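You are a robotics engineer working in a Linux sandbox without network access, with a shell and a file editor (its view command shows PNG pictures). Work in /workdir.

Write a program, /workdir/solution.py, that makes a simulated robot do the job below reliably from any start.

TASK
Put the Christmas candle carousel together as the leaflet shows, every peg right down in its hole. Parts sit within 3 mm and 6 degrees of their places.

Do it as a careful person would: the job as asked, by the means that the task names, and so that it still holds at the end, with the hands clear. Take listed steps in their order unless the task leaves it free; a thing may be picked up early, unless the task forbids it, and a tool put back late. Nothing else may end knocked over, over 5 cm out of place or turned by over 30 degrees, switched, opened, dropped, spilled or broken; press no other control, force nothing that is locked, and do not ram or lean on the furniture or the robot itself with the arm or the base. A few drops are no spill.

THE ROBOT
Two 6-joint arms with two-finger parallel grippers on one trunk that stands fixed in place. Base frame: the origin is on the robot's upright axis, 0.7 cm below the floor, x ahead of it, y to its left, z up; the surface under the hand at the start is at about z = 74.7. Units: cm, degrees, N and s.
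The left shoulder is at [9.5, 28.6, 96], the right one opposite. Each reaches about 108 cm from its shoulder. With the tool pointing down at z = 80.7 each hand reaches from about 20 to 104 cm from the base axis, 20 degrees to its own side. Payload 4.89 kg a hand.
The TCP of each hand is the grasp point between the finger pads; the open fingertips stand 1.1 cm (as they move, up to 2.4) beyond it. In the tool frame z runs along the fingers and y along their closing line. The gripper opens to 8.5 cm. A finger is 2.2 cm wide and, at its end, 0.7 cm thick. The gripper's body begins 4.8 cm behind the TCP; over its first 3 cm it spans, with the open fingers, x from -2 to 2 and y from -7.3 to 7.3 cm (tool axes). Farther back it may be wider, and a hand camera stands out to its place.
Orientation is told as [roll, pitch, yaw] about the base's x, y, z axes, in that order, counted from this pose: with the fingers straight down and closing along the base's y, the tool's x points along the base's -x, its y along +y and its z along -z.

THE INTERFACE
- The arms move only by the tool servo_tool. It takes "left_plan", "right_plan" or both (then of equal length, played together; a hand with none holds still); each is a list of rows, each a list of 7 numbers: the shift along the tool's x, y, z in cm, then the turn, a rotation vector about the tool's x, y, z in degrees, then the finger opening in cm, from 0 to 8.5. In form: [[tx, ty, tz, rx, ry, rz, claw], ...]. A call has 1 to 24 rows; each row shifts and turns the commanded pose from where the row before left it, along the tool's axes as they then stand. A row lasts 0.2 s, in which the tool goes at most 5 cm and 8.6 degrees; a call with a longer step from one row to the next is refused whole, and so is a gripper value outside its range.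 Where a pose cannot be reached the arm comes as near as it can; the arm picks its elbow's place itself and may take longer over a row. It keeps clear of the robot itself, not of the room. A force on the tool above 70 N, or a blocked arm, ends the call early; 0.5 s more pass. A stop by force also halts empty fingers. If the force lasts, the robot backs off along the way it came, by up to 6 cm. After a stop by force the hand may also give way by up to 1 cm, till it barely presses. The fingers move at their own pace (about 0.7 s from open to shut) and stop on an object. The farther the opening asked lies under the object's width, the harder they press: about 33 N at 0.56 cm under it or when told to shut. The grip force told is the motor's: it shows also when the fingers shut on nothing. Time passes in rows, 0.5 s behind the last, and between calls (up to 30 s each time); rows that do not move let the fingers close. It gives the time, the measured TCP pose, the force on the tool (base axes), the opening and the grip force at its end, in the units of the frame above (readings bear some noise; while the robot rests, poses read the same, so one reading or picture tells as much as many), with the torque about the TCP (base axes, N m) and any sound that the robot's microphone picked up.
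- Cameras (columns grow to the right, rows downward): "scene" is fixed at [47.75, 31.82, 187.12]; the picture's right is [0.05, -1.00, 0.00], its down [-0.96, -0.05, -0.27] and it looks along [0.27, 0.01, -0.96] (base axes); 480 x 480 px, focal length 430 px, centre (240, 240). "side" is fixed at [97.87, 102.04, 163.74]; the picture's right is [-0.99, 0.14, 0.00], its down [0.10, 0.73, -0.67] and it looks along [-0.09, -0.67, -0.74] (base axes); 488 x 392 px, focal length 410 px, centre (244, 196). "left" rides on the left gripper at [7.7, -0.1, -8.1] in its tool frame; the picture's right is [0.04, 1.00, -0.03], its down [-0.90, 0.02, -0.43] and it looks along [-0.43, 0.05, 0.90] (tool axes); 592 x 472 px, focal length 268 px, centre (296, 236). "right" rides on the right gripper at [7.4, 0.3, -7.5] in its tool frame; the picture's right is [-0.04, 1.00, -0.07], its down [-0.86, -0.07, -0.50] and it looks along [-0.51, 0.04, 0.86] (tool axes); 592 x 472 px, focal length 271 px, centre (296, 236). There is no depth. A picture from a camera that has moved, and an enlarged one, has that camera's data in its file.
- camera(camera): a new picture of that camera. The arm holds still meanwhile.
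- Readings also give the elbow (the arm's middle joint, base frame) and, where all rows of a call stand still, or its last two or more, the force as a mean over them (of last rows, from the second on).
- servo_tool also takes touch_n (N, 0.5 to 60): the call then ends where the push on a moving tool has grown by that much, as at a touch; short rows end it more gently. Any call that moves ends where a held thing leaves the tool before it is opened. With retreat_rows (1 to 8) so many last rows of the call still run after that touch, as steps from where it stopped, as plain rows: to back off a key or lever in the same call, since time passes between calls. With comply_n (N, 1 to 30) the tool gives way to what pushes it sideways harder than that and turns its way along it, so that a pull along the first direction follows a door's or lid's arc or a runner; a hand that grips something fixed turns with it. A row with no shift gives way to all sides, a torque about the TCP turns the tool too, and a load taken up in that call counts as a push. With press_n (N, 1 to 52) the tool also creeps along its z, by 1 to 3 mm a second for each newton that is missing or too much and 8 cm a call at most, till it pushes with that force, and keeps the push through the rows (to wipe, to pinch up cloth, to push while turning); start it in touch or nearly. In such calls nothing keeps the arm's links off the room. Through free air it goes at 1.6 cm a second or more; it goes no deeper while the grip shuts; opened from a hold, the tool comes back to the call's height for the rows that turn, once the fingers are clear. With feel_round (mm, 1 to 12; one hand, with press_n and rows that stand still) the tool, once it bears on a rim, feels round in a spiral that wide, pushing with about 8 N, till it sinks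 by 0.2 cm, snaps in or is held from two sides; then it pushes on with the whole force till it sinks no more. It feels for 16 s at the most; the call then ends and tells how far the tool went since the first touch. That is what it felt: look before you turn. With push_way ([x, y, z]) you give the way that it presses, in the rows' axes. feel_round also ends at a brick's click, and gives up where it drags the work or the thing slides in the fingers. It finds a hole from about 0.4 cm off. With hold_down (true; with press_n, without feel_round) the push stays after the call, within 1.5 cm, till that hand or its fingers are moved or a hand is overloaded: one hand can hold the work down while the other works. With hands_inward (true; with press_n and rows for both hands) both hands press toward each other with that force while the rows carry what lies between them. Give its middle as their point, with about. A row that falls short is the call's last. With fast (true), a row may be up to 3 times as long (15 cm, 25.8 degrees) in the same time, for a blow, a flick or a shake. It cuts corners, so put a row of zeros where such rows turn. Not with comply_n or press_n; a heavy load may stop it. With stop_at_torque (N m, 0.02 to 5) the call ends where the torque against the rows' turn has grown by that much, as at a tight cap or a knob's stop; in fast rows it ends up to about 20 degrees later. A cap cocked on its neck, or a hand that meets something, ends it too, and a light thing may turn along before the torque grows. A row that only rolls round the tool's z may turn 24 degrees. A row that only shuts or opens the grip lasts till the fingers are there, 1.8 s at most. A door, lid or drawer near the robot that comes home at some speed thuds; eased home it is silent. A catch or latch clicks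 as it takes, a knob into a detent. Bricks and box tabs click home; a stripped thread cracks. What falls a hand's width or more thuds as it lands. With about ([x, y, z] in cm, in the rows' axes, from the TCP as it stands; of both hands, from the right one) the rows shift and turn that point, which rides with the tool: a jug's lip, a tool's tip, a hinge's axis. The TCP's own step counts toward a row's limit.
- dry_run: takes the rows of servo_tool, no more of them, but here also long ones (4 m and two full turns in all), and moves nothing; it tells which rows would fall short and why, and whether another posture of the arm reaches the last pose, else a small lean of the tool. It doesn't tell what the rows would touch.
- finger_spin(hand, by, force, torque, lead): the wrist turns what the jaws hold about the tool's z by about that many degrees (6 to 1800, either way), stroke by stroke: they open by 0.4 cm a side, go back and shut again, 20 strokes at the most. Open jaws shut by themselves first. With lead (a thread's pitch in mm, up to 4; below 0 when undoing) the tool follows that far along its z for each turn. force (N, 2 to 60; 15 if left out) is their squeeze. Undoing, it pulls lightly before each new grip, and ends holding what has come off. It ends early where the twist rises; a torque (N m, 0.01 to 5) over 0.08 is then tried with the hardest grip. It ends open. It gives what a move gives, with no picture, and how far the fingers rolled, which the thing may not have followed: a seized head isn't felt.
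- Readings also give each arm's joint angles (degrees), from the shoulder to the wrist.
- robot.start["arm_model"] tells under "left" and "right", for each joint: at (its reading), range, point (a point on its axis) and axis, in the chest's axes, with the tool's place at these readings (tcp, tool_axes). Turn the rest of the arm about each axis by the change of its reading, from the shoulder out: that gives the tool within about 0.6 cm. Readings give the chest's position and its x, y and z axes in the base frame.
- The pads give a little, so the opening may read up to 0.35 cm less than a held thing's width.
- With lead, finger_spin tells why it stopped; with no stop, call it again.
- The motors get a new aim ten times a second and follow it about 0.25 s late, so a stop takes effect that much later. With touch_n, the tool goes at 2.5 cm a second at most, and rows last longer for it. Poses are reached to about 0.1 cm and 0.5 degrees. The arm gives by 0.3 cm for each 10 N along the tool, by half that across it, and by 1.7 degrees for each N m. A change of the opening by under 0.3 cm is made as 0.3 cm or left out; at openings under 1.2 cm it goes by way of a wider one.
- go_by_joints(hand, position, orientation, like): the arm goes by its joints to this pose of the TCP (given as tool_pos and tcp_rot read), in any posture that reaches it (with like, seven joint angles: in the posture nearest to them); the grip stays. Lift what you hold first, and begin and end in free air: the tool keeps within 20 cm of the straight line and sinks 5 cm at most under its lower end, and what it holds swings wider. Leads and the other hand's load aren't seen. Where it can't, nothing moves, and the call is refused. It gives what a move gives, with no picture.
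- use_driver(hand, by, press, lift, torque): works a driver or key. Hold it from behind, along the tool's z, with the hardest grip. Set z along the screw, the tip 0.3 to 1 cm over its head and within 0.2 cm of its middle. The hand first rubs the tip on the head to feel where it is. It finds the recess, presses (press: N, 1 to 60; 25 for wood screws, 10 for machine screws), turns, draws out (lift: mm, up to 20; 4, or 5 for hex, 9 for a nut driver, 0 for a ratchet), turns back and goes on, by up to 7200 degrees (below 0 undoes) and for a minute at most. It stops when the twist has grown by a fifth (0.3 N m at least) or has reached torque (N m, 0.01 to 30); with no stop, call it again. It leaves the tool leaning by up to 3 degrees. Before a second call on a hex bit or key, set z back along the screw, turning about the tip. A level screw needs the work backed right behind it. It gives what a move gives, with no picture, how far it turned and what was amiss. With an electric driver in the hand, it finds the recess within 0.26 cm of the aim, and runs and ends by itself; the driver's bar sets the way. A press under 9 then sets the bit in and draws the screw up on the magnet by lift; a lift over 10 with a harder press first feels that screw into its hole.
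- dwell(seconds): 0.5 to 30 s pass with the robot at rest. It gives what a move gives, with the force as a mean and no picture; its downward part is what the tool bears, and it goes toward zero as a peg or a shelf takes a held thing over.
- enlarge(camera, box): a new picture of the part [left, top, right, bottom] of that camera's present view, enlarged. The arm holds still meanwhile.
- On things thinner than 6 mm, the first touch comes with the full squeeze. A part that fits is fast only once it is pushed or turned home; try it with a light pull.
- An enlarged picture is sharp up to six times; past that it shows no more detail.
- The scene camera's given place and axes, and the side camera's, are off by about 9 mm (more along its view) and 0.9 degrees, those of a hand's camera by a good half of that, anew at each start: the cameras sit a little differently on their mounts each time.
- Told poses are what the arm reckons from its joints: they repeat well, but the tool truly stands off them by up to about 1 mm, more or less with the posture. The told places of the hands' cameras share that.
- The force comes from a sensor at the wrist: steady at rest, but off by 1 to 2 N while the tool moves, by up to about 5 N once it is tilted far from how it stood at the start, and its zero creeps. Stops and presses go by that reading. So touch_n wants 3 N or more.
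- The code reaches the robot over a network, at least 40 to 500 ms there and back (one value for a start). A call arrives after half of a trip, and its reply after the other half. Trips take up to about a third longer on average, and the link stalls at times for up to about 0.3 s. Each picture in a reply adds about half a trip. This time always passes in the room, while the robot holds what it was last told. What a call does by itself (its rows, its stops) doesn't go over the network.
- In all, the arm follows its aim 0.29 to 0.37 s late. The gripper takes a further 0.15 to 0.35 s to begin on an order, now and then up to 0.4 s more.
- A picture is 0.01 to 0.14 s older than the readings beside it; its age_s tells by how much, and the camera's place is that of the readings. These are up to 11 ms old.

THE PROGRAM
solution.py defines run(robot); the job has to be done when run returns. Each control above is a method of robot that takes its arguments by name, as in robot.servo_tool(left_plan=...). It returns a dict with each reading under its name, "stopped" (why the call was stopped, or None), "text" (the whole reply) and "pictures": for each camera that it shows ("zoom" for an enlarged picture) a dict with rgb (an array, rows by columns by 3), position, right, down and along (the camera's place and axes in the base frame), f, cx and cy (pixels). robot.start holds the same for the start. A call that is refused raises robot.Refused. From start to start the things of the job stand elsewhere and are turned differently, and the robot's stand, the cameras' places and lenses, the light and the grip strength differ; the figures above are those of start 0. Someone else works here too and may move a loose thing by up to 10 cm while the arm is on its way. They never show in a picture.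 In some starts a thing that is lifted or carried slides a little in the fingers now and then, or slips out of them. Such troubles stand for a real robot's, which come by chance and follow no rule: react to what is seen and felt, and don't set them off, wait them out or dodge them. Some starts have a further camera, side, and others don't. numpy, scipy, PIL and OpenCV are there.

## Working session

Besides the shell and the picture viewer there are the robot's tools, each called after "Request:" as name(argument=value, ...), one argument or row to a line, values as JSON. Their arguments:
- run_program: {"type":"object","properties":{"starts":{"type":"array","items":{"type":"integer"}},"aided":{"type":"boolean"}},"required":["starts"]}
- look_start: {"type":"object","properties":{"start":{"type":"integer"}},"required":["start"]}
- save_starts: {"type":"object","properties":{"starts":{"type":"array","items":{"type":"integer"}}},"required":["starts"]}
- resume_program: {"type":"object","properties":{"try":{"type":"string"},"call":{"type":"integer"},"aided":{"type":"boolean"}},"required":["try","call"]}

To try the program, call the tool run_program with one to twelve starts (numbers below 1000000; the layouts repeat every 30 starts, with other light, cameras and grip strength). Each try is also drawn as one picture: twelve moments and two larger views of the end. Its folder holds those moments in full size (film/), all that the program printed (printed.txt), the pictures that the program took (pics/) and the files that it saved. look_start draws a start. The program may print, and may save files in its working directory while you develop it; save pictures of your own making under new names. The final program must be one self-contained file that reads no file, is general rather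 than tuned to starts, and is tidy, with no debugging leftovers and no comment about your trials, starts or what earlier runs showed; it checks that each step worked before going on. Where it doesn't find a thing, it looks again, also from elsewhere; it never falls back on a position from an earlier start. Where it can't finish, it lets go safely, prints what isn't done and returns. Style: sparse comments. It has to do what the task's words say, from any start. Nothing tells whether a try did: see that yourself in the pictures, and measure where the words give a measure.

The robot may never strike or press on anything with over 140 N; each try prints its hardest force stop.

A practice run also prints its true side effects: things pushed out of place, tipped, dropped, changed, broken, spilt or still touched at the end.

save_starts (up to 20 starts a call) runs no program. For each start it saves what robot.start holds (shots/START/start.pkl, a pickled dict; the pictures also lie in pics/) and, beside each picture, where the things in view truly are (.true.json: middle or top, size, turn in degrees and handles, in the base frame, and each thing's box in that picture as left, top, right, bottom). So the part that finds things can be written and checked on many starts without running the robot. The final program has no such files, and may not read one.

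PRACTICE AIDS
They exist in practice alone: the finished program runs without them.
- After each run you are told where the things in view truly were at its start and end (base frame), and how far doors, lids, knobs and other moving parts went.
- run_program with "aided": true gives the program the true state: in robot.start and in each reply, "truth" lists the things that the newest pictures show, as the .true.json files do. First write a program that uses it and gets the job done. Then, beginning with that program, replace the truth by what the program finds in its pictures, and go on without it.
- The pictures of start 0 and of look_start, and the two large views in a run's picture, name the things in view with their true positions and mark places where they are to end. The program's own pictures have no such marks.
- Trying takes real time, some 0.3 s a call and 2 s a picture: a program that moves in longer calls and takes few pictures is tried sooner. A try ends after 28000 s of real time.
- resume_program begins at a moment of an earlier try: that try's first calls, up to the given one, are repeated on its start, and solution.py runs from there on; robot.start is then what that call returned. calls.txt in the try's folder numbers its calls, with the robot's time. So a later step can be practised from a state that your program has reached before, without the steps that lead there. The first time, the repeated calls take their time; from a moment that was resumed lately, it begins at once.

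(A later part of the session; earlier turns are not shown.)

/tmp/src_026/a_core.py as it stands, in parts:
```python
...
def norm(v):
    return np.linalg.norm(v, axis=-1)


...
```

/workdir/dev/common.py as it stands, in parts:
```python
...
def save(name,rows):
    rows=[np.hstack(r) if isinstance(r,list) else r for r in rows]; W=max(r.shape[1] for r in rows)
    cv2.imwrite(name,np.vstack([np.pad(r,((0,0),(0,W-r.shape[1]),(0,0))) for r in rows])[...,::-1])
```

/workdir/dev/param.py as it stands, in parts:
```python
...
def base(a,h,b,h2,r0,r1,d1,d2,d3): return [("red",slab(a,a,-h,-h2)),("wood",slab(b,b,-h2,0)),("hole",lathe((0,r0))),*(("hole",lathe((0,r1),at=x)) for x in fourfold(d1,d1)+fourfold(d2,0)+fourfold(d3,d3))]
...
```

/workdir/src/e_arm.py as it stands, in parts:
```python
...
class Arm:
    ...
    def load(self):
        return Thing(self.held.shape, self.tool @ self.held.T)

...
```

View /workdir/runs/028_start244/film.png

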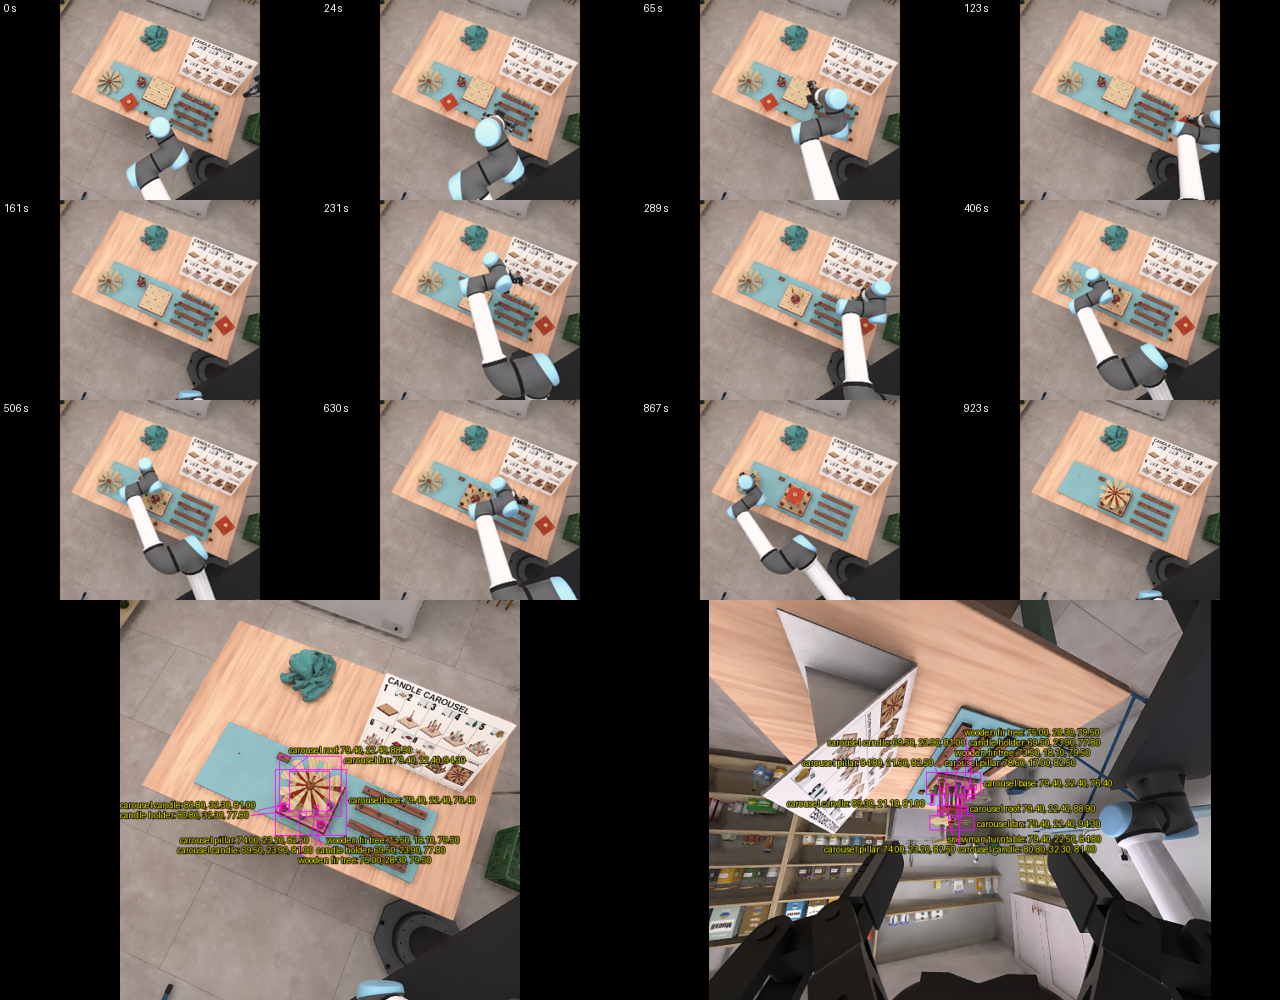

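Request:
run_program(
  starts=[248,252,253,254,255,257],
)

```text
start 248: the program ran to its end; ended at 684 s after 468 calls; force stops 0; side effects: none; picture: runs/029_start248/film.png
truly, at the start (base frame, cm): carousel fan middle [108.7, 59.0, 78.2], turned 118.0 degrees; carousel roof middle [77.7, 51.9, 77.1], turned -166.0 degrees; snowman turntable middle [92.9, 46.9, 83.9], turned -134.0 degrees; carousel base middle [81.1, 32.8, 76.8], turned -130.0 degrees; carousel pillar middle [75.7, 16.9, 81.8], turned -138.0 degrees; candle holder middle [56.5, 32.1, 76.0], turned -40.0 degrees; carousel candle middle [72.2, 19.6, 78.9], turned -48.0 degrees; wooden fir tree middle [68.5, 1.6, 77.7], turned -177.0 degrees; carousel pillar middle [70.2, 13.5, 81.6], turned 119.0 degrees; candle holder middle [54.5, -1.0, 75.8], turned -176.0 degrees; carousel candle middle [64.7, 16.8, 78.9], turned -122.0 degrees; wooden fir tree middle [48.6, 22.0, 77.7], turned 64.0 degrees; carousel pillar middle [67.5, 6.9, 81.8], turned 176.0 degrees; candle holder middle [67.0, 44.7, 75.8], turned -89.0 degrees; carousel candle middle [62.5, 11.0, 78.9], turned -33.0 degrees; wooden fir tree middle [42.4, 4.8, 75.8], turned -62.0 degrees
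truly, at the end (base frame, cm): carousel fan middle [81.2, 32.9, 93.8], turned 122.0 degrees; carousel roof middle [81.2, 32.8, 88.6], turned 140.0 degrees; snowman turntable middle [81.2, 32.9, 84.7], turned -143.0 degrees; carousel base middle [81.2, 32.8, 76.8], turned -130.0 degrees; carousel pillar middle [76.0, 32.4, 82.6], turned -126.0 degrees; candle holder middle [71.7, 32.0, 78.1], turned -19.0 degrees; carousel candle middle [71.7, 32.0, 81.1], turned -38.0 degrees; wooden fir tree middle [86.5, 28.5, 79.7], turned -11.0 degrees; carousel pillar middle [81.7, 27.6, 82.6], turned 55.0 degrees; candle holder middle [80.3, 42.4, 78.1], turned -123.0 degrees; carousel candle middle [82.1, 23.4, 81.1], turned 164.0 degrees; wooden fir tree middle [85.6, 38.2, 79.7], turned -15.0 degrees; carousel pillar middle [86.4, 33.4, 82.6], turned -159.0 degrees; candle holder middle [82.1, 23.4, 78.1], turned -109.0 degrees; carousel candle middle [80.3, 42.4, 81.1], turned 49.0 degrees; wooden fir tree middle [76.8, 27.5, 79.7], turned 144.0 degrees
The carousel is complete.

start 252: the program ran to its end; ended at 697 s after 420 calls; force stops 0; side effects: none; picture: runs/029_start252/film.png
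truly, at the start (base frame, cm): carousel fan middle [103.1, 57.4, 76.9], turned 99.0 degrees; carousel roof middle [83.0, 49.9, 75.8], turned -130.0 degrees; snowman turntable middle [68.3, 44.6, 81.8], turned -124.0 degrees; carousel base middle [77.3, 30.2, 75.5], turned 131.0 degrees; carousel pillar middle [72.0, 11.4, 80.8], turned -80.0 degrees; candle holder middle [42.9, 17.8, 74.7], turned 88.0 degrees; carousel candle middle [67.0, 16.1, 77.7], turned -71.0 degrees; wooden fir tree middle [44.3, 6.7, 77.6], turned -70.0 degrees; carousel pillar middle [67.3, 6.5, 80.8], turned -33.0 degrees; candle holder middle [45.0, -2.0, 74.7], turned 72.0 degrees; carousel candle middle [62.3, 11.1, 77.7], turned -69.0 degrees; wooden fir tree middle [60.5, 36.1, 76.4], turned -25.0 degrees; carousel pillar middle [62.7, 1.5, 80.8], turned -154.0 degrees; candle holder middle [72.1, 15.8, 75.9], turned 118.0 degrees; carousel candle middle [58.5, 4.0, 77.7], turned -155.0 degrees; wooden fir tree middle [58.2, 11.3, 77.6], turned -36.0 degrees
truly, at the end (base frame, cm): carousel fan middle [77.3, 30.2, 93.3], turned 77.0 degrees; carousel roof middle [77.3, 30.3, 87.9], turned -139.0 degrees; snowman turntable middle [77.3, 30.2, 83.8], turned -144.0 degrees; carousel base middle [77.3, 30.2, 75.5], turned 131.0 degrees; carousel pillar middle [71.8, 30.5, 81.5], turned -69.0 degrees; candle holder middle [78.0, 40.2, 76.8], turned 163.0 degrees; carousel candle middle [76.6, 20.2, 80.0], turned -7.0 degrees; wooden fir tree middle [71.8, 25.3, 78.6], turned -5.0 degrees; carousel pillar middle [76.9, 24.7, 81.5], turned -86.0 degrees; candle holder middle [87.3, 29.5, 76.8], turned 73.0 degrees; carousel candle middle [67.3, 30.8, 80.0], turned -54.0 degrees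; wooden fir tree middle [72.5, 35.6, 78.6], turned -73.0 degrees; carousel pillar middle [77.7, 35.7, 81.5], turned -59.0 degrees; candle holder middle [67.3, 30.8, 76.8], turned 124.0 degrees; carousel candle middle [78.0, 40.3, 80.0], turned -76.0 degrees; wooden fir tree middle [82.0, 24.7, 78.6], turned 107.0 degrees
The carousel is complete.

start 253: the program ran to its end; ended at 839 s after 477 calls; force stops 0; side effects: none; picture: runs/029_start253/film.png
truly, at the start (base frame, cm): carousel fan middle [109.0, 59.9, 78.3], turned -163.0 degrees; carousel roof middle [88.1, 56.2, 77.2], turned -14.0 degrees; snowman turntable middle [94.7, 41.8, 84.5], turned 103.0 degrees; carousel base middle [79.4, 32.7, 76.9], turned -133.0 degrees; carousel pillar middle [74.2, 14.3, 82.0], turned -116.0 degrees; candle holder middle [40.7, 21.9, 76.1], turned -114.0 degrees; carousel candle middle [67.6, 20.9, 79.1], turned -113.0 degrees; wooden fir tree middle [65.9, 23.9, 79.0], turned -146.0 degrees; carousel pillar middle [65.7, 12.5, 82.0], turned 167.0 degrees; candle holder middle [71.5, 44.3, 77.3], turned 167.0 degrees; carousel candle middle [62.8, 15.9, 79.1], turned 52.0 degrees; wooden fir tree middle [50.5, 30.9, 75.9], turned 44.0 degrees; carousel pillar middle [63.1, 6.2, 82.2], turned -70.0 degrees; candle holder middle [50.1, 16.8, 77.3], turned -82.0 degrees; carousel candle middle [55.7, 11.4, 79.1], turned 159.0 degrees; wooden fir tree middle [64.8, 39.0, 79.0], turned 168.0 degrees
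truly, at the end (base frame, cm): carousel fan middle [79.4, 32.7, 94.9], turned -151.0 degrees; carousel roof middle [79.3, 32.8, 89.4], turned -44.0 degrees; snowman turntable middle [79.3, 32.7, 85.3], turned 95.0 degrees; carousel base middle [79.4, 32.7, 76.9], turned -133.0 degrees; carousel pillar middle [79.5, 27.2, 83.0], turned -172.0 degrees; candle holder middle [69.3, 32.5, 78.2], turned 75.0 degrees; carousel candle middle [69.3, 32.5, 81.5], turned -103.0 degrees; wooden fir tree middle [84.7, 27.7, 80.0], turned 37.0 degrees; carousel pillar middle [84.9, 32.9, 83.0], turned -174.0 degrees; candle holder middle [79.6, 22.6, 78.2], turned -91.0 degrees; carousel candle middle [79.7, 22.6, 81.5], turned 113.0 degrees; wooden fir tree middle [74.0, 37.8, 80.0], turned -114.0 degrees; carousel pillar middle [73.8, 32.6, 83.0], turned -46.0 degrees; candle holder middle [89.5, 33.0, 78.2], turned -39.0 degrees; carousel candle middle [89.5, 33.0, 81.5], turned 156.0 degrees; wooden fir tree middle [74.4, 27.4, 80.0], turned -154.0 degrees
The carousel is complete.

start 254: the program ran to its end; ended at 615 s after 419 calls; force stops 0; side effects: none; picture: runs/029_start254/film.png
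truly, at the start (base frame, cm): carousel fan middle [99.0, 64.6, 78.2], turned -115.0 degrees; carousel roof middle [78.2, 57.6, 77.1], turned 3.0 degrees; snowman turntable middle [97.7, 37.3, 82.5], turned -161.0 degrees; carousel base middle [74.6, 35.0, 76.8], turned -120.0 degrees; carousel pillar middle [70.3, 16.2, 82.0], turned -133.0 degrees; candle holder middle [67.5, 47.4, 77.2], turned 28.0 degrees; carousel candle middle [62.6, 21.5, 79.0], turned 157.0 degrees; wooden fir tree middle [43.0, 3.2, 77.8], turned -156.0 degrees; carousel pillar middle [67.8, 9.0, 81.8], turned -173.0 degrees; candle holder middle [37.7, 10.1, 77.2], turned 3.0 degrees; carousel candle middle [60.8, 15.3, 79.0], turned 98.0 degrees; wooden fir tree middle [50.4, 2.0, 78.9], turned 70.0 degrees; carousel pillar middle [61.7, 5.9, 82.0], turned -130.0 degrees; candle holder middle [51.4, 29.9, 77.2], turned -110.0 degrees; carousel candle middle [54.9, 12.6, 79.0], turned -94.0 degrees; wooden fir tree middle [38.2, 17.4, 77.8], turned 104.0 degrees
truly, at the end (base frame, cm): carousel fan middle [74.6, 35.0, 94.5], turned -138.0 degrees; carousel roof middle [74.6, 35.0, 89.1], turned -30.0 degrees; snowman turntable middle [74.6, 35.0, 85.1], turned -129.0 degrees; carousel base middle [74.6, 35.0, 76.8], turned -120.0 degrees; carousel pillar middle [69.4, 33.6, 82.8], turned -122.0 degrees; candle holder middle [77.2, 25.5, 78.1], turned 132.0 degrees; carousel candle middle [84.2, 37.7, 81.3], turned 24.0 degrees; wooden fir tree middle [71.0, 28.7, 79.9], turned -112.0 degrees; carousel pillar middle [73.1, 40.2, 82.8], turned 149.0 degrees; candle holder middle [72.0, 44.5, 78.1], turned -31.0 degrees; carousel candle middle [77.2, 25.4, 81.3], turned 69.0 degrees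; wooden fir tree middle [80.8, 31.5, 79.9], turned 170.0 degrees; carousel pillar middle [79.8, 36.4, 82.8], turned -105.0 degrees; candle holder middle [65.1, 32.4, 78.1], turned -114.0 degrees; carousel candle middle [65.1, 32.4, 81.3], turned -72.0 degrees; wooden fir tree middle [68.3, 38.5, 79.9], turned 95.0 degrees
The carousel is complete.

start 255: the program ran to its end; ended at 746 s after 459 calls; force stops 0; side effects: none; picture: runs/029_start255/film.png
truly, at the start (base frame, cm): carousel fan middle [106.1, 55.6, 77.9], turned 96.0 degrees; carousel roof middle [84.7, 55.9, 76.7], turned -148.0 degrees; snowman turntable middle [93.9, 40.4, 83.8], turned -163.0 degrees; carousel base middle [80.5, 31.4, 76.4], turned -142.0 degrees; carousel pillar middle [72.9, 15.2, 81.5], turned 47.0 degrees; candle holder middle [74.3, 51.1, 75.4], turned -167.0 degrees; carousel candle middle [69.9, 18.2, 78.7], turned -138.0 degrees; wooden fir tree middle [44.1, 25.9, 75.4], turned 35.0 degrees; carousel pillar middle [69.9, 8.6, 81.7], turned -79.0 degrees; candle holder middle [39.1, 9.0, 75.4], turned 144.0 degrees; carousel candle middle [65.1, 13.4, 78.7], turned -8.0 degrees; wooden fir tree middle [64.2, -8.4, 75.4], turned -129.0 degrees; carousel pillar middle [62.5, 5.3, 81.5], turned -18.0 degrees; candle holder middle [53.9, -5.2, 75.7], turned -126.0 degrees; carousel candle middle [60.3, 8.7, 78.7], turned 57.0 degrees; wooden fir tree middle [61.8, 31.6, 78.6], turned -73.0 degrees
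truly, at the end (base frame, cm): carousel fan middle [80.5, 31.4, 94.2], turned 74.0 degrees; carousel roof middle [80.5, 31.3, 88.8], turned -142.0 degrees; snowman turntable middle [80.5, 31.4, 84.8], turned -168.0 degrees; carousel base middle [80.5, 31.3, 76.4], turned -142.0 degrees; carousel pillar middle [75.0, 32.0, 82.5], turned 59.0 degrees; candle holder middle [81.7, 41.2, 77.8], turned -64.0 degrees; carousel candle middle [79.3, 21.4, 81.0], turned -74.0 degrees; wooden fir tree middle [74.8, 26.9, 79.5], turned -18.0 degrees; carousel pillar middle [85.9, 30.7, 82.5], turned -62.0 degrees; candle holder middle [79.4, 21.4, 77.8], turned 29.0 degrees; carousel candle middle [90.4, 30.1, 81.0], turned 27.0 degrees; wooden fir tree middle [76.0, 37.0, 79.5], turned -176.0 degrees; carousel pillar middle [79.8, 25.9, 82.5], turned 71.0 degrees; candle holder middle [90.5, 30.2, 77.8], turned -87.0 degrees; carousel candle middle [70.6, 32.6, 81.0], turned 71.0 degrees; wooden fir tree middle [86.2, 35.8, 79.5], turned 135.0 degrees
The carousel is complete.

start 257: the program ran to its end; ended at 736 s after 494 calls; force stops 0; side effects: none; picture: runs/029_start257/film.png
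truly, at the start (base frame, cm): carousel fan middle [110.3, 47.0, 76.9], turned -93.0 degrees; carousel roof middle [87.7, 43.1, 75.7], turned 155.0 degrees; snowman turntable middle [103.3, 23.2, 81.7], turned -171.0 degrees; carousel base middle [81.9, 22.0, 75.4], turned -144.0 degrees; carousel pillar middle [74.5, 5.7, 80.7], turned -141.0 degrees; candle holder middle [60.1, 7.8, 75.8], turned -2.0 degrees; carousel candle middle [70.2, 10.9, 77.6], turned -99.0 degrees; wooden fir tree middle [73.2, 33.7, 77.5], turned -37.0 degrees; carousel pillar middle [67.3, 3.2, 80.5], turned 174.0 degrees; candle holder middle [67.0, 26.5, 75.8], turned 92.0 degrees; carousel candle middle [65.0, 6.6, 77.6], turned 124.0 degrees; wooden fir tree middle [55.8, -11.4, 77.5], turned -165.0 degrees; carousel pillar middle [64.6, -5.7, 80.5], turned -104.0 degrees; candle holder middle [47.1, -6.7, 74.7], turned 148.0 degrees; carousel candle middle [59.8, 2.3, 77.6], turned -169.0 degrees; wooden fir tree middle [62.9, -9.5, 76.4], turned 145.0 degrees
truly, at the end (base frame, cm): carousel fan middle [80.2, 24.5, 93.2], turned -90.0 degrees; carousel roof middle [80.2, 24.5, 87.8], turned 126.0 degrees; snowman turntable middle [80.1, 24.5, 83.7], turned -167.0 degrees; carousel base middle [80.1, 24.5, 75.4], turned -144.0 degrees; carousel pillar middle [74.7, 25.4, 81.5], turned -120.0 degrees; candle holder middle [78.6, 14.7, 76.8], turned 111.0 degrees; carousel candle middle [81.6, 34.4, 80.0], turned -33.0 degrees; wooden fir tree middle [85.9, 28.7, 78.5], turned 171.0 degrees; carousel pillar middle [79.3, 19.1, 81.5], turned 118.0 degrees; candle holder middle [89.9, 23.0, 76.8], turned 118.0 degrees; carousel candle middle [78.6, 14.6, 80.0], turned 77.0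 degrees; wooden fir tree middle [84.4, 18.7, 78.5], turned -3.0 degrees; carousel pillar middle [80.9, 29.9, 81.5], turned -4.0 degrees; candle holder middle [70.3, 26.1, 76.8], turned -178.0 degrees; carousel candle middle [89.9, 22.9, 80.0], turned -179.0 degrees; wooden fir tree middle [74.3, 20.2, 78.5], turned -138.0 degrees
The carousel is complete.
```

```bash
cd /workdir && cat > dev/ends.py <<'EOF'
import numpy as np
# order: fan roof turntable base(+yaw) roofyaw, then 3x(pillar holder candle tree)
D={
241:"79.7 34.2 94.7 79.7 34.2 89.2 79.7 34.2 85.1 79.7 34.2 76.6 -132 -42 74.2 33.9 82.8 89.8 34.6 78.0 79.3 44.2 81.2 74.3 39.1 79.8 85.3 34.4 82.8 69.6 33.7 78.0 89.8 34.6 81.2 74.8 28.8 79.8 79.5 39.7 82.8 79.2 44.3 78.0 80.2 24.0 81.2 84.6 39.6 79.8",
243:"77.1 33.7 93.5 77.2 33.7 88.2 77.1 33.7 84.3 77.1 33.7 76.2 -127 -127 71.8 33.0 82.1 67.4 32.4 77.5 86.7 35.0 80.6 81.4 39.3 79.2 77.8 28.4 82.1 78.4 24.1 77.5 67.4 32.3 80.6 82.7 29.5 79.2 82.3 34.4 82.1 75.8 43.3 77.5 75.8 43.3 80.6 71.5 38.0 79.2",
244:"79.4 22.4 94.3 79.4 22.4 88.9 79.4 22.5 84.8 79.4 22.4 76.4 -143 37 78.6 17.0 82.5 89.3 21.0 77.8 80.8 32.3 81.0 73.5 18.1 79.5 74.0 23.2 82.5 69.5 23.9 77.8 89.3 21.1 81.0 85.2 26.8 79.5 84.8 21.6 82.5 80.8 32.3 77.8 69.5 23.9 81.0 75.0 28.3 79.5",
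245:"80.6 27.1 94.2 80.6 26.9 88.9 80.6 27.0 84.9 80.6 27.0 76.7 -130 50 80.2 32.4 82.6 70.9 26.2 78.1 81.4 17.3 81.2 76.0 21.6 79.8 81.0 21.7 82.6 79.8 36.7 78.1 79.8 36.8 81.2 85.2 32.4 79.8 85.9 27.5 82.6 81.5 17.3 78.1 70.9 26.2 81.2 75.2 31.5 79.8",
246:"75.1 34.3 94.5 75.1 34.3 89.1 75.1 34.3 85.2 75.2 34.3 76.9 -117 -27 76.8 29.1 82.9 72.2 43.7 78.2 84.5 37.3 81.4 71.9 27.9 80.0 73.5 39.5 82.9 84.5 37.3 78.2 65.8 31.3 81.4 68.8 37.6 80.0 70.0 32.6 82.9 65.8 31.2 78.2 78.2 24.9 81.4 78.4 40.6 80.0",
247:"83.4 32.3 93.2 83.4 32.3 87.9 83.4 32.2 84.0 83.4 32.3 75.9 -125 -35 88.6 33.3 81.8 73.8 30.5 77.2 73.9 30.6 80.3 77.6 36.2 78.9 84.3 27.0 81.8 85.1 22.7 77.2 93.0 34.0 80.3 87.3 38.1 78.9 78.2 31.3 81.8 92.9 34.0 77.2 81.6 41.8 80.3 79.4 26.5 78.9",
248:"81.2 32.9 93.8 81.2 32.8 88.6 81.2 32.9 84.7 81.2 32.8 76.8 -130 140 76.0 32.4 82.6 71.7 32.0 78.1 71.7 32.0 81.1 86.5 28.5 79.7 81.7 27.6 82.6 80.3 42.4 78.1 82.1 23.4 81.1 85.6 38.2 79.7 86.4 33.4 82.6 82.1 23.4 78.1 80.3 42.4 81.1 76.8 27.5 79.7",
252:"77.3 30.2 93.3 77.3 30.3 87.9 77.3 30.2 83.8 77.3 30.2 75.5 131 -139 71.8 30.5 81.5 78.0 40.2 76.8 76.6 20.2 80.0 71.8 25.3 78.6 76.9 24.7 81.5 87.3 29.5 76.8 67.3 30.8 80.0 72.5 35.6 78.6 77.7 35.7 81.5 67.3 30.8 76.8 78.0 40.3 80.0 82.0 24.7 78.6",
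253:"79.4 32.7 94.9 79.3 32.8 89.4 79.3 32.7 85.3 79.4 32.7 76.9 -133 -44 79.5 27.2 83.0 69.3 32.5 78.2 69.3 32.5 81.5 84.7 27.7 80.0 84.9 32.9 83.0 79.6 22.6 78.2 79.7 22.6 81.5 74.0 37.8 80.0 73.8 32.6 83.0 89.5 33.0 78.2 89.5 33.0 81.5 74.4 27.4 80.0",
254:"74.6 35.0 94.5 74.6 35.0 89.1 74.6 35.0 85.1 74.6 35.0 76.8 -120 -30 69.4 33.6 82.8 77.2 25.5 78.1 84.2 37.7 81.3 71.0 28.7 79.9 73.1 40.2 82.8 72.0 44.5 78.1 77.2 25.4 81.3 80.8 31.5 79.9 79.8 36.4 82.8 65.1 32.4 78.1 65.1 32.4 81.3 68.3 38.5 79.9",
255:"80.5 31.4 94.2 80.5 31.3 88.8 80.5 31.4 84.8 80.5 31.3 76.4 -142 -142 75.0 32.0 82.5 81.7 41.2 77.8 79.3 21.4 81.0 74.8 26.9 79.5 85.9 30.7 82.5 79.4 21.4 77.8 90.4 30.1 81.0 76.0 37.0 79.5 79.8 25.9 82.5 90.5 30.2 77.8 70.6 32.6 81.0 86.2 35.8 79.5",
257:"80.2 24.5 93.2 80.2 24.5 87.8 80.1 24.5 83.7 80.1 24.5 75.4 -144 126 74.7 25.4 81.5 78.6 14.7 76.8 81.6 34.4 80.0 85.9 28.7 78.5 79.3 19.1 81.5 89.9 23.0 76.8 78.6 14.6 80.0 84.4 18.7 78.5 80.9 29.9 81.5 70.3 26.1 76.8 89.9 22.9 80.0 74.3 20.2 78.5",
}
import sys
try:
    from ends_more import D as M; D.update(M)
except ImportError: pass
H=dict(fan=17.7,roof=12.3,turn=8.3,pillar=6.0,holder=1.33,candle=4.5,tree=3.07)
Rr=dict(pillar=5.42,holder=9.85,candle=9.85,tree=7.18)
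for s,t in D.items():
    v=np.array(t.split(),float); top=v[:9].reshape(3,3); b=v[9:12]; yaw,ry=v[12:14]; P=v[14:].reshape(-1,3)
    k=(top[0,2]-b[2])/17.7*.5+np.mean([np.hypot(*(p-b)[:2]) for p in P[1::4]])/9.85*.5
    e=[]
    for n,p in zip(('fan','roof','turn'),top): e.append((np.linalg.norm(p-b-[0,0,H[n]*k]),n))
    for i,p in enumerate(P):
        n=('pillar','holder','candle','tree')[i%4]
        e.append((min(np.linalg.norm(p-b-k*np.array([Rr[n]*np.cos(a),Rr[n]*np.sin(a),H[n]])) for a in np.radians(yaw+(0 if n=='tree' else 45)+90*np.arange(4))),n))
    print(s,'scale %.3f'%k,'worst %.1f mm (%s)'%(10*max(e)[0],max(e)[1]),'roof turn',(ry-yaw+45)%90-45)
EOF
cd dev && python3 ends.py; cd ..; for d in runs/028_* runs/029_*; do echo $d $(ls $d/pics | tail -4); done
```

```text
241 scale 1.025 worst 1.5 mm (candle) roof turn 0.0
243 scale 0.982 worst 1.3 mm (candle) roof turn 0.0
244 scale 1.013 worst 1.2 mm (holder) roof turn 0.0
245 scale 0.989 worst 1.2 mm (candle) roof turn 0.0
246 scale 0.997 worst 1.2 mm (roof) roof turn 0.0
247 scale 0.982 worst 1.5 mm (tree) roof turn 0.0
248 scale 0.964 worst 1.6 mm (tree) roof turn 0.0
252 scale 1.012 worst 1.7 mm (candle) roof turn 0.0
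253 scale 1.021 worst 1.7 mm (holder) roof turn -1.0
254 scale 1.000 worst 1.7 mm (candle) roof turn 0.0
255 scale 1.010 worst 1.8 mm (holder) roof turn 0.0
257 scale 1.006 worst 1.4 mm (candle) roof turn 0.0
runs/028_start241 474_zoom.json 474_zoom.png 475_zoom.json 475_zoom.png
runs/028_start243 469_zoom.json 469_zoom.png 470_zoom.json 470_zoom.png
runs/028_start244 582_zoom.json 582_zoom.png 583_zoom.json 583_zoom.png
runs/028_start245 472_zoom.json 472_zoom.png 473_zoom.json 473_zoom.png
runs/028_start246 466_zoom.json 466_zoom.png 467_zoom.json 467_zoom.png
runs/028_start247 468_zoom.json 468_zoom.png 469_zoom.json 469_zoom.png
runs/029_start248 508_zoom.json 508_zoom.png 509_zoom.json 509_zoom.png
runs/029_start252 464_zoom.json 464_zoom.png 465_zoom.json 465_zoom.png
runs/029_start253 523_zoom.json 523_zoom.png 524_zoom.json 524_zoom.png
runs/029_start254 459_zoom.json 459_zoom.png 460_zoom.json 460_zoom.png
runs/029_start255 502_zoom.json 502_zoom.png 503_zoom.json 503_zoom.png
runs/029_start257 537_zoom.json 537_zoom.png 538_zoom.json 538_zoom.png
```

```bash
cd /workdir && cat > dev/lastpics.py <<'EOF'
import sys,glob
from PIL import Image,ImageDraw
ds=sorted(d for p in sys.argv[2:] for d in glob.glob('runs/%s_*'%p))
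k=int(sys.argv[1])
W,Hh=474,378
sheet=Image.new('RGB',(W*4,Hh*((len(ds)+3)//4)))
for i,d in enumerate(ds):
    f=sorted(glob.glob(d+'/pics/*_zoom.png'))[-k]
    im=Image.open(f).convert('RGB'); im.thumbnail((W,Hh))
    ImageDraw.Draw(im).text((4,4),d[-3:],fill=(255,255,0))
    sheet.paste(im,(W*(i%4),Hh*(i//4)))
sheet.save('/tmp/last.png')
EOF
python3 dev/lastpics.py 1 028 029; tail -22 runs/029_start257/calls.txt | cut -c1-160
```

```text
473 714.9 s enlarge
474 717.3 s servo_tool
475 717.5 s enlarge
476 717.6 s enlarge
477 717.8 s enlarge
478 718.0 s enlarge
479 720.8 s servo_tool
480 720.9 s enlarge
481 721.1 s enlarge
482 721.2 s enlarge
483 721.4 s enlarge
484 724.2 s servo_tool
485 724.3 s enlarge
486 724.5 s enlarge
487 724.6 s enlarge
488 724.8 s enlarge
489 729.1 s servo_tool
490 729.2 s enlarge
491 729.4 s enlarge
492 729.6 s enlarge
493 729.7 s enlarge
494 736.4 s servo_tool
```

View /tmp/last.png

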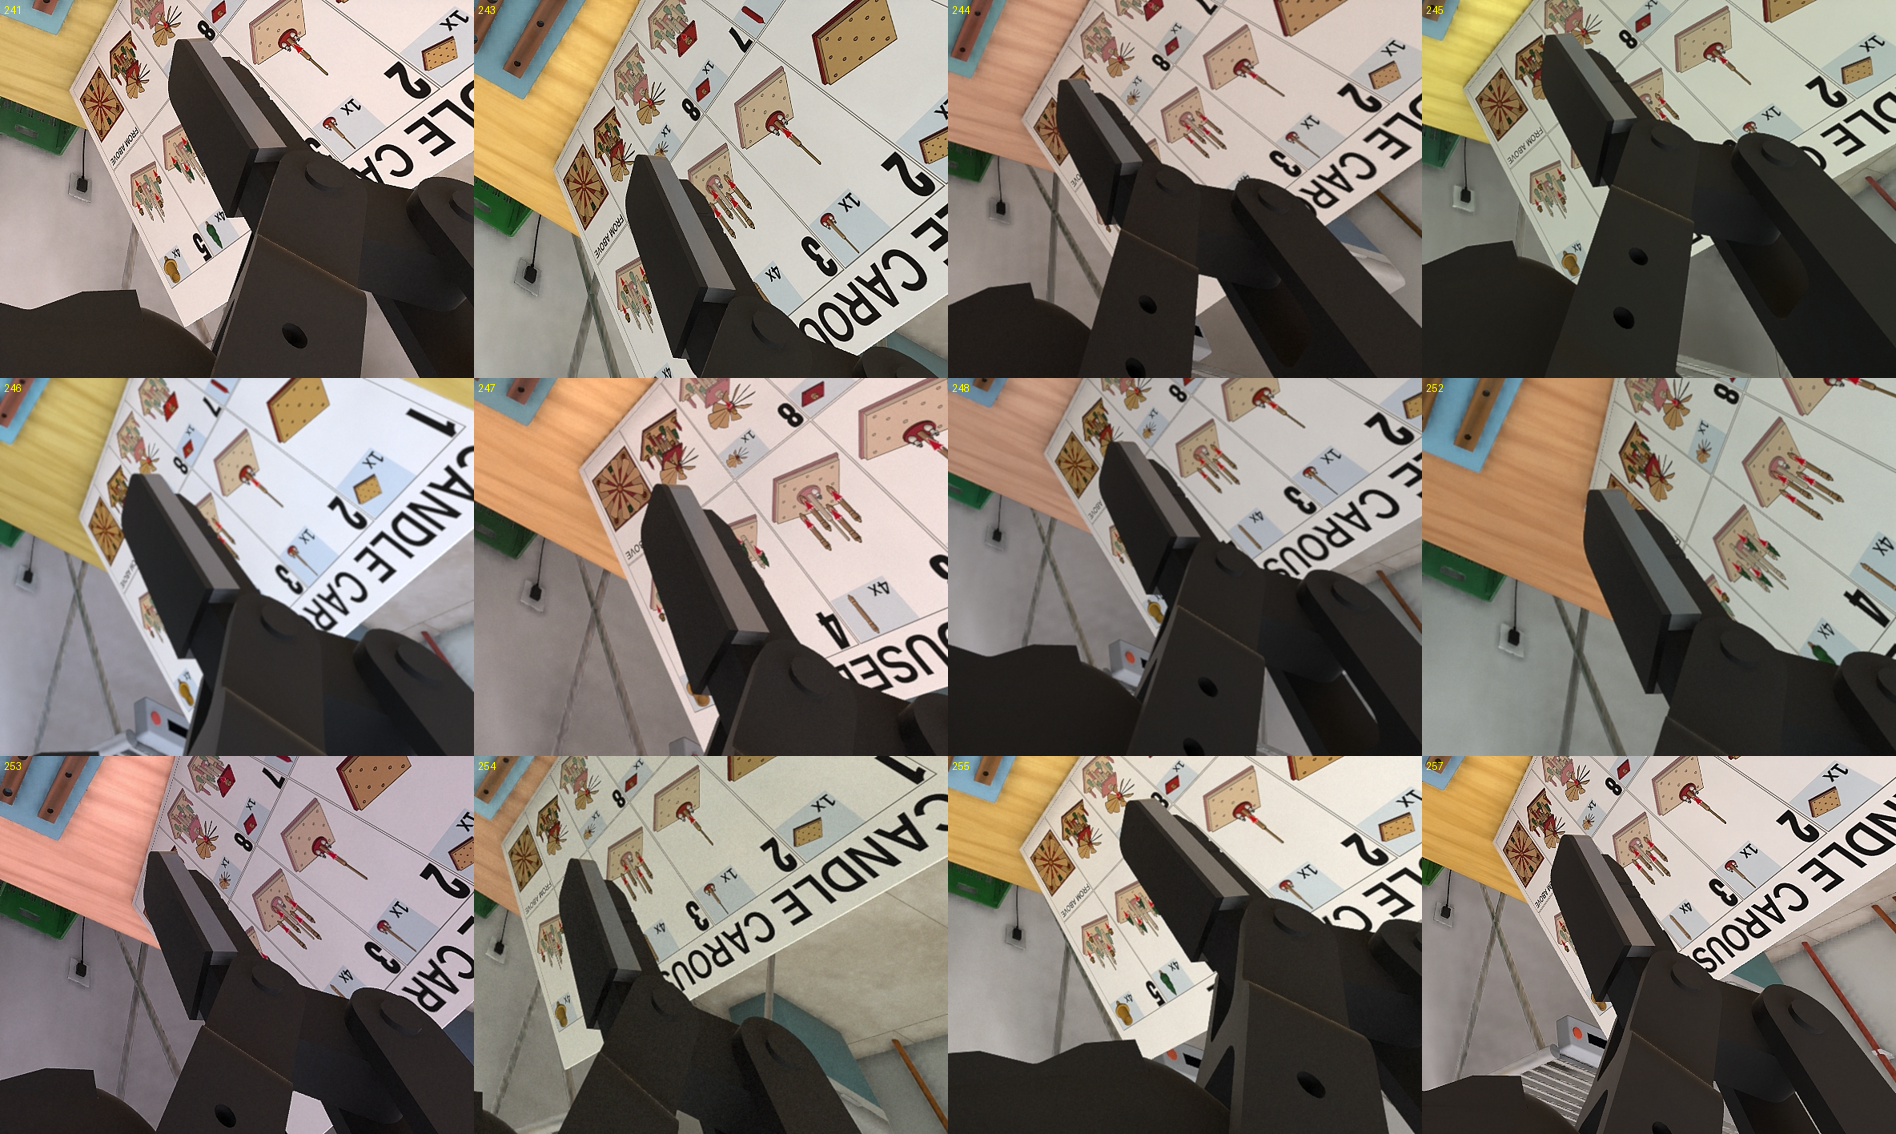

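```bash
cd /workdir && cat runs/029_start257/pics/538_zoom.json; cat > dev/lastpics.py <<'EOF'
import sys,glob,json,io,contextlib
import numpy as np, cv2
sys.path.insert(0,'dev')
with contextlib.redirect_stdout(io.StringIO()):
    from ends import D
ds=sorted(d for p in sys.argv[2:] for d in glob.glob('runs/%s_*'%p))
ks=[int(k) for k in sys.argv[1].split(',')]
S=470; tiles=[]
for d in ds:
    s=int(d.split('start')[1])
    if s not in D: continue
    b=np.array(D[s].split(),float)[9:12]+[0,0,7]
    fs=sorted(glob.glob(d+'/pics/*_zoom.png'))
    for k in ks:
        out=np.zeros((S,S,3),np.uint8)
        for f in fs[len(fs)-4*k:len(fs)-4*k+4]:
            j=json.load(open(f[:-4]+'.json')); im=cv2.imread(f)
            p=np.array(j['position']); R=np.array([j['right'],j['down'],j['along']])
            a=b-p; dist=np.linalg.norm(a); a/=dist; r=np.cross(a,[0,0,1]); r/=np.linalg.norm(r); dn=np.cross(a,r)
            F=S*dist/29
            K=np.array([[j['f'],0,j['cx']],[0,j['f'],j['cy']],[0,0,1]]); K2=np.array([[F,0,S/2],[0,F,S/2],[0,0,1]])
            Hm=K2@np.array([r,dn,a])@R.T@np.linalg.inv(K)
            out=np.maximum(out,cv2.warpPerspective(im,Hm,(S,S)))
        cv2.putText(out,str(s),(4,18),0,.6,(0,255,255),2); tiles.append(out)
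while len(tiles)%4: tiles.append(np.zeros((S,S,3),np.uint8))
cv2.imwrite('/tmp/last.png',np.vstack([np.hstack(tiles[i:i+4]) for i in range(0,len(tiles),4)]))
EOF
python3 dev/lastpics.py 2 028 029
```

```text
{"position": [78.66, 17.69, 120.5], "right": [0.871, -0.4532, -0.1894], "down": [-0.2909, -0.7865, 0.5448], "along": [-0.3959, -0.4194, -0.817], "f": 462.0, "cx": 0.0, "cy": 0.0, "age_s": 0.07}
```

View /tmp/last.png

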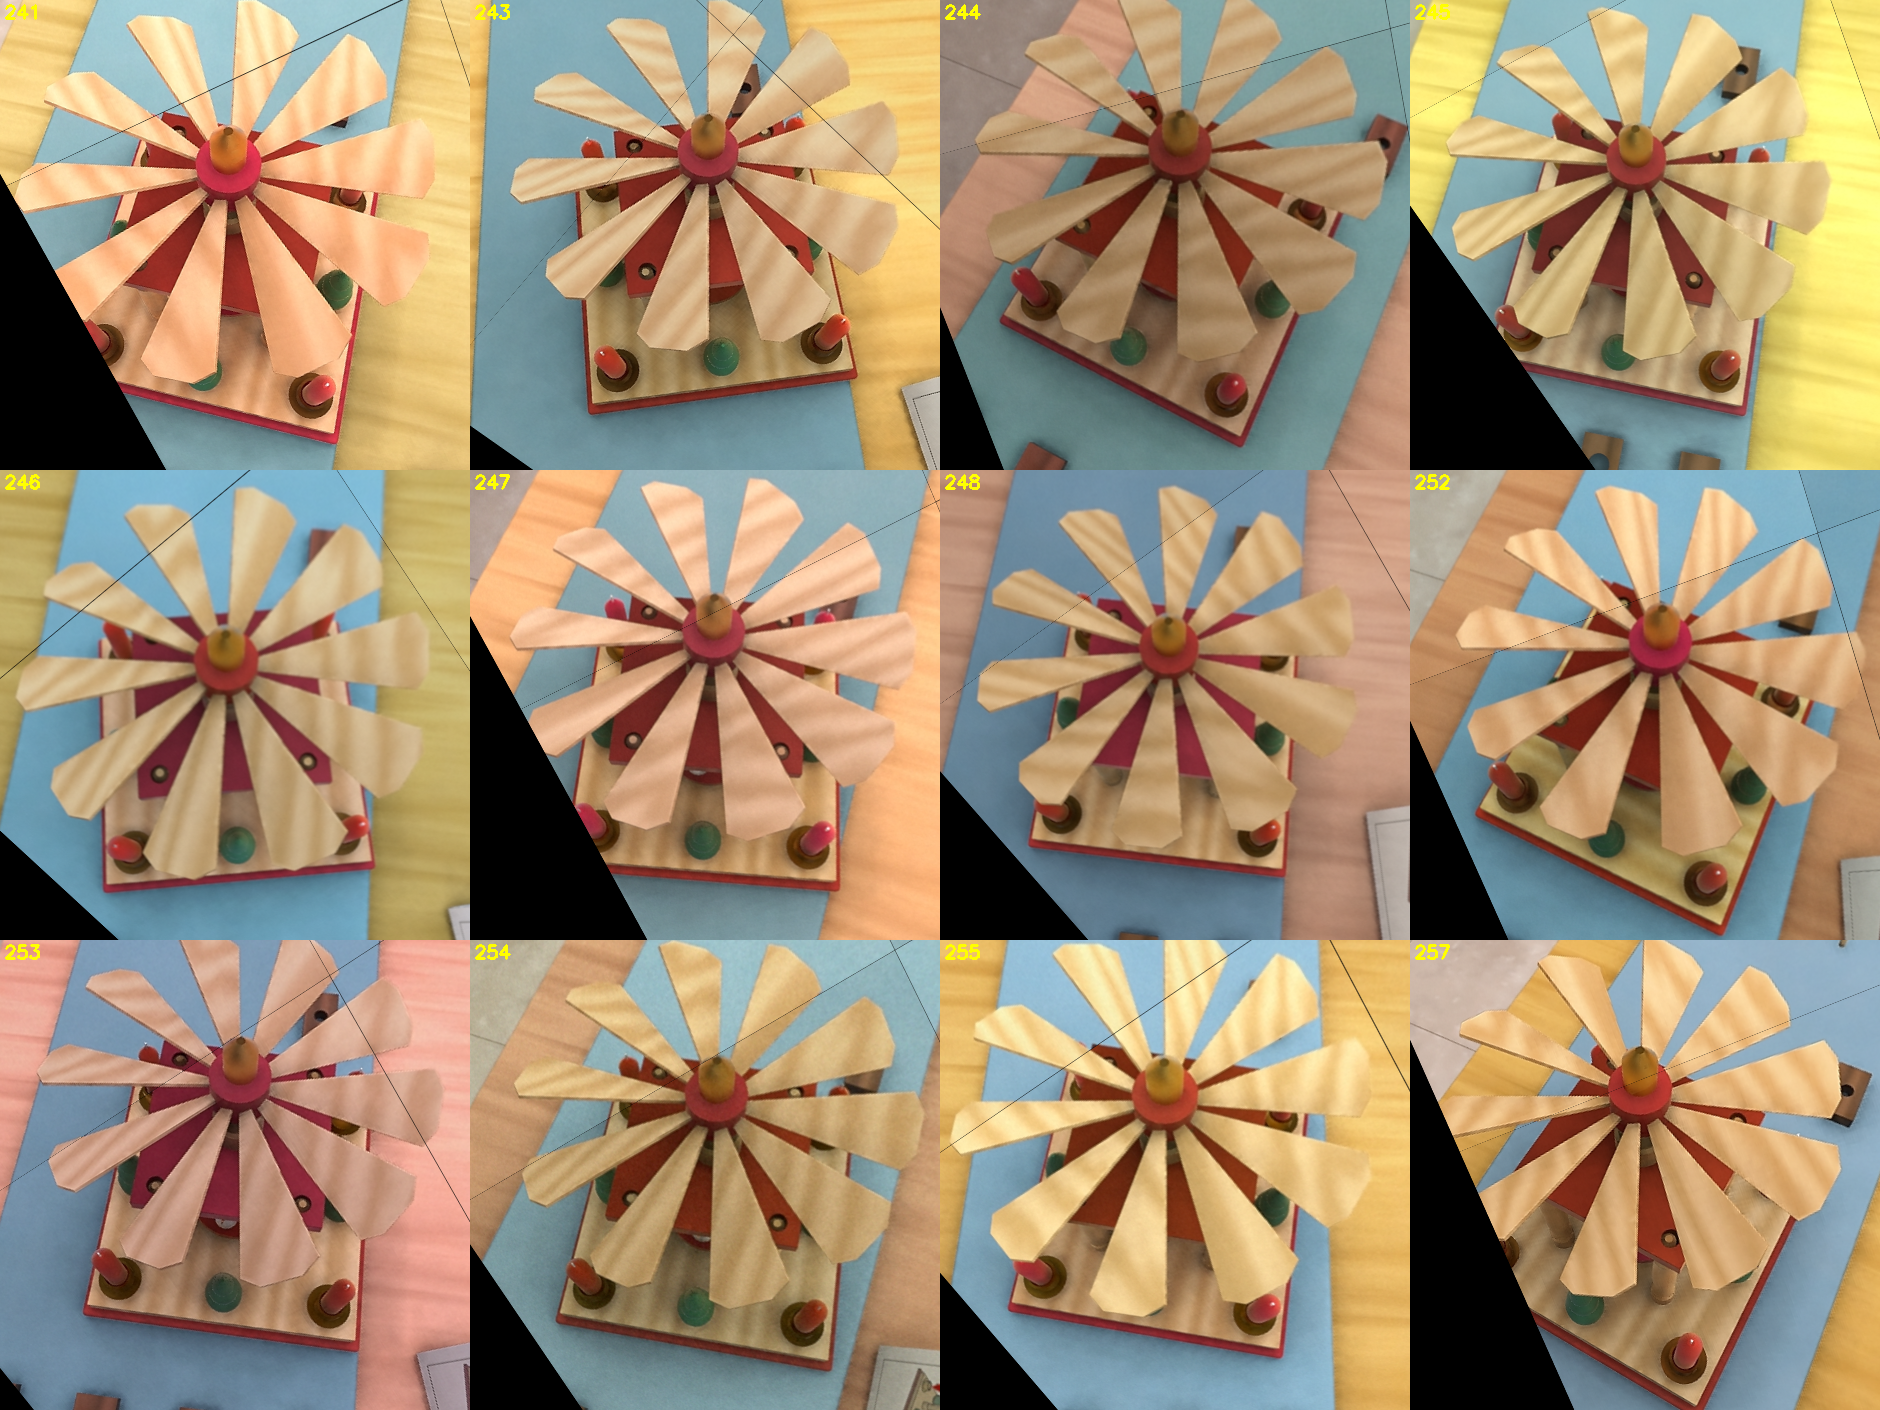

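```bash
cd /workdir && cat > dev/midpics.py <<'EOF'
import sys,glob,json,io,contextlib,itertools,os
import numpy as np, cv2
sys.path.insert(0,'dev')
with contextlib.redirect_stdout(io.StringIO()):
    from ends import D
ds=sorted(d for p in sys.argv[2:] for d in glob.glob('runs/%s_*'%p))
k=int(sys.argv[1])
S=470; tiles=[]
for d in ds:
    s=int(d.split('start')[1])
    if s not in D: continue
    b=np.array(D[s].split(),float)[9:12]+[0,0,4]
    fs=sorted(glob.glob(d+'/pics/*_zoom.png'))
    js=[(f,json.load(open(f[:-4]+'.json'))) for f in fs]
    G=[list(g) for _,g in itertools.groupby(js,key=lambda t:tuple(np.round(t[1]['position'])))]
    G=[g for g in G if len(g)>=2 and sum(t[1]['cx']==0 or t[1]['cy']==0 for t in g)>=1]
    num=lambda g:int(os.path.basename(g[0][0]).split('_')[0])
    i=len(G)-1
    while num(G[i])-num(G[i-1])<20: i-=1
    g=G[i-k]
    out=np.zeros((S,S,3),np.uint8)
    for f,j in g:
        im=cv2.imread(f)
        p=np.array(j['position']); R=np.array([j['right'],j['down'],j['along']])
        a=b-p; dist=np.linalg.norm(a); a/=dist; r=np.cross(a,[0,0,1]); r/=np.linalg.norm(r); dn=np.cross(a,r)
        F=S*dist/27
        K=np.array([[j['f'],0,j['cx']],[0,j['f'],j['cy']],[0,0,1]]); K2=np.array([[F,0,S/2],[0,F,S/2],[0,0,1]])
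        out=np.maximum(out,cv2.warpPerspective(im,K2@np.array([r,dn,a])@R.T@np.linalg.inv(K),(S,S)))
    cv2.putText(out,str(s),(4,18),0,.6,(0,255,255),2); tiles.append(out)
while len(tiles)%4: tiles.append(np.zeros((S,S,3),np.uint8))
cv2.imwrite('/tmp/mid.png',np.vstack([np.hstack(tiles[i:i+4]) for i in range(0,len(tiles),4)]))
EOF
python3 dev/midpics.py 2 028 029
```

```text
(no output)
```

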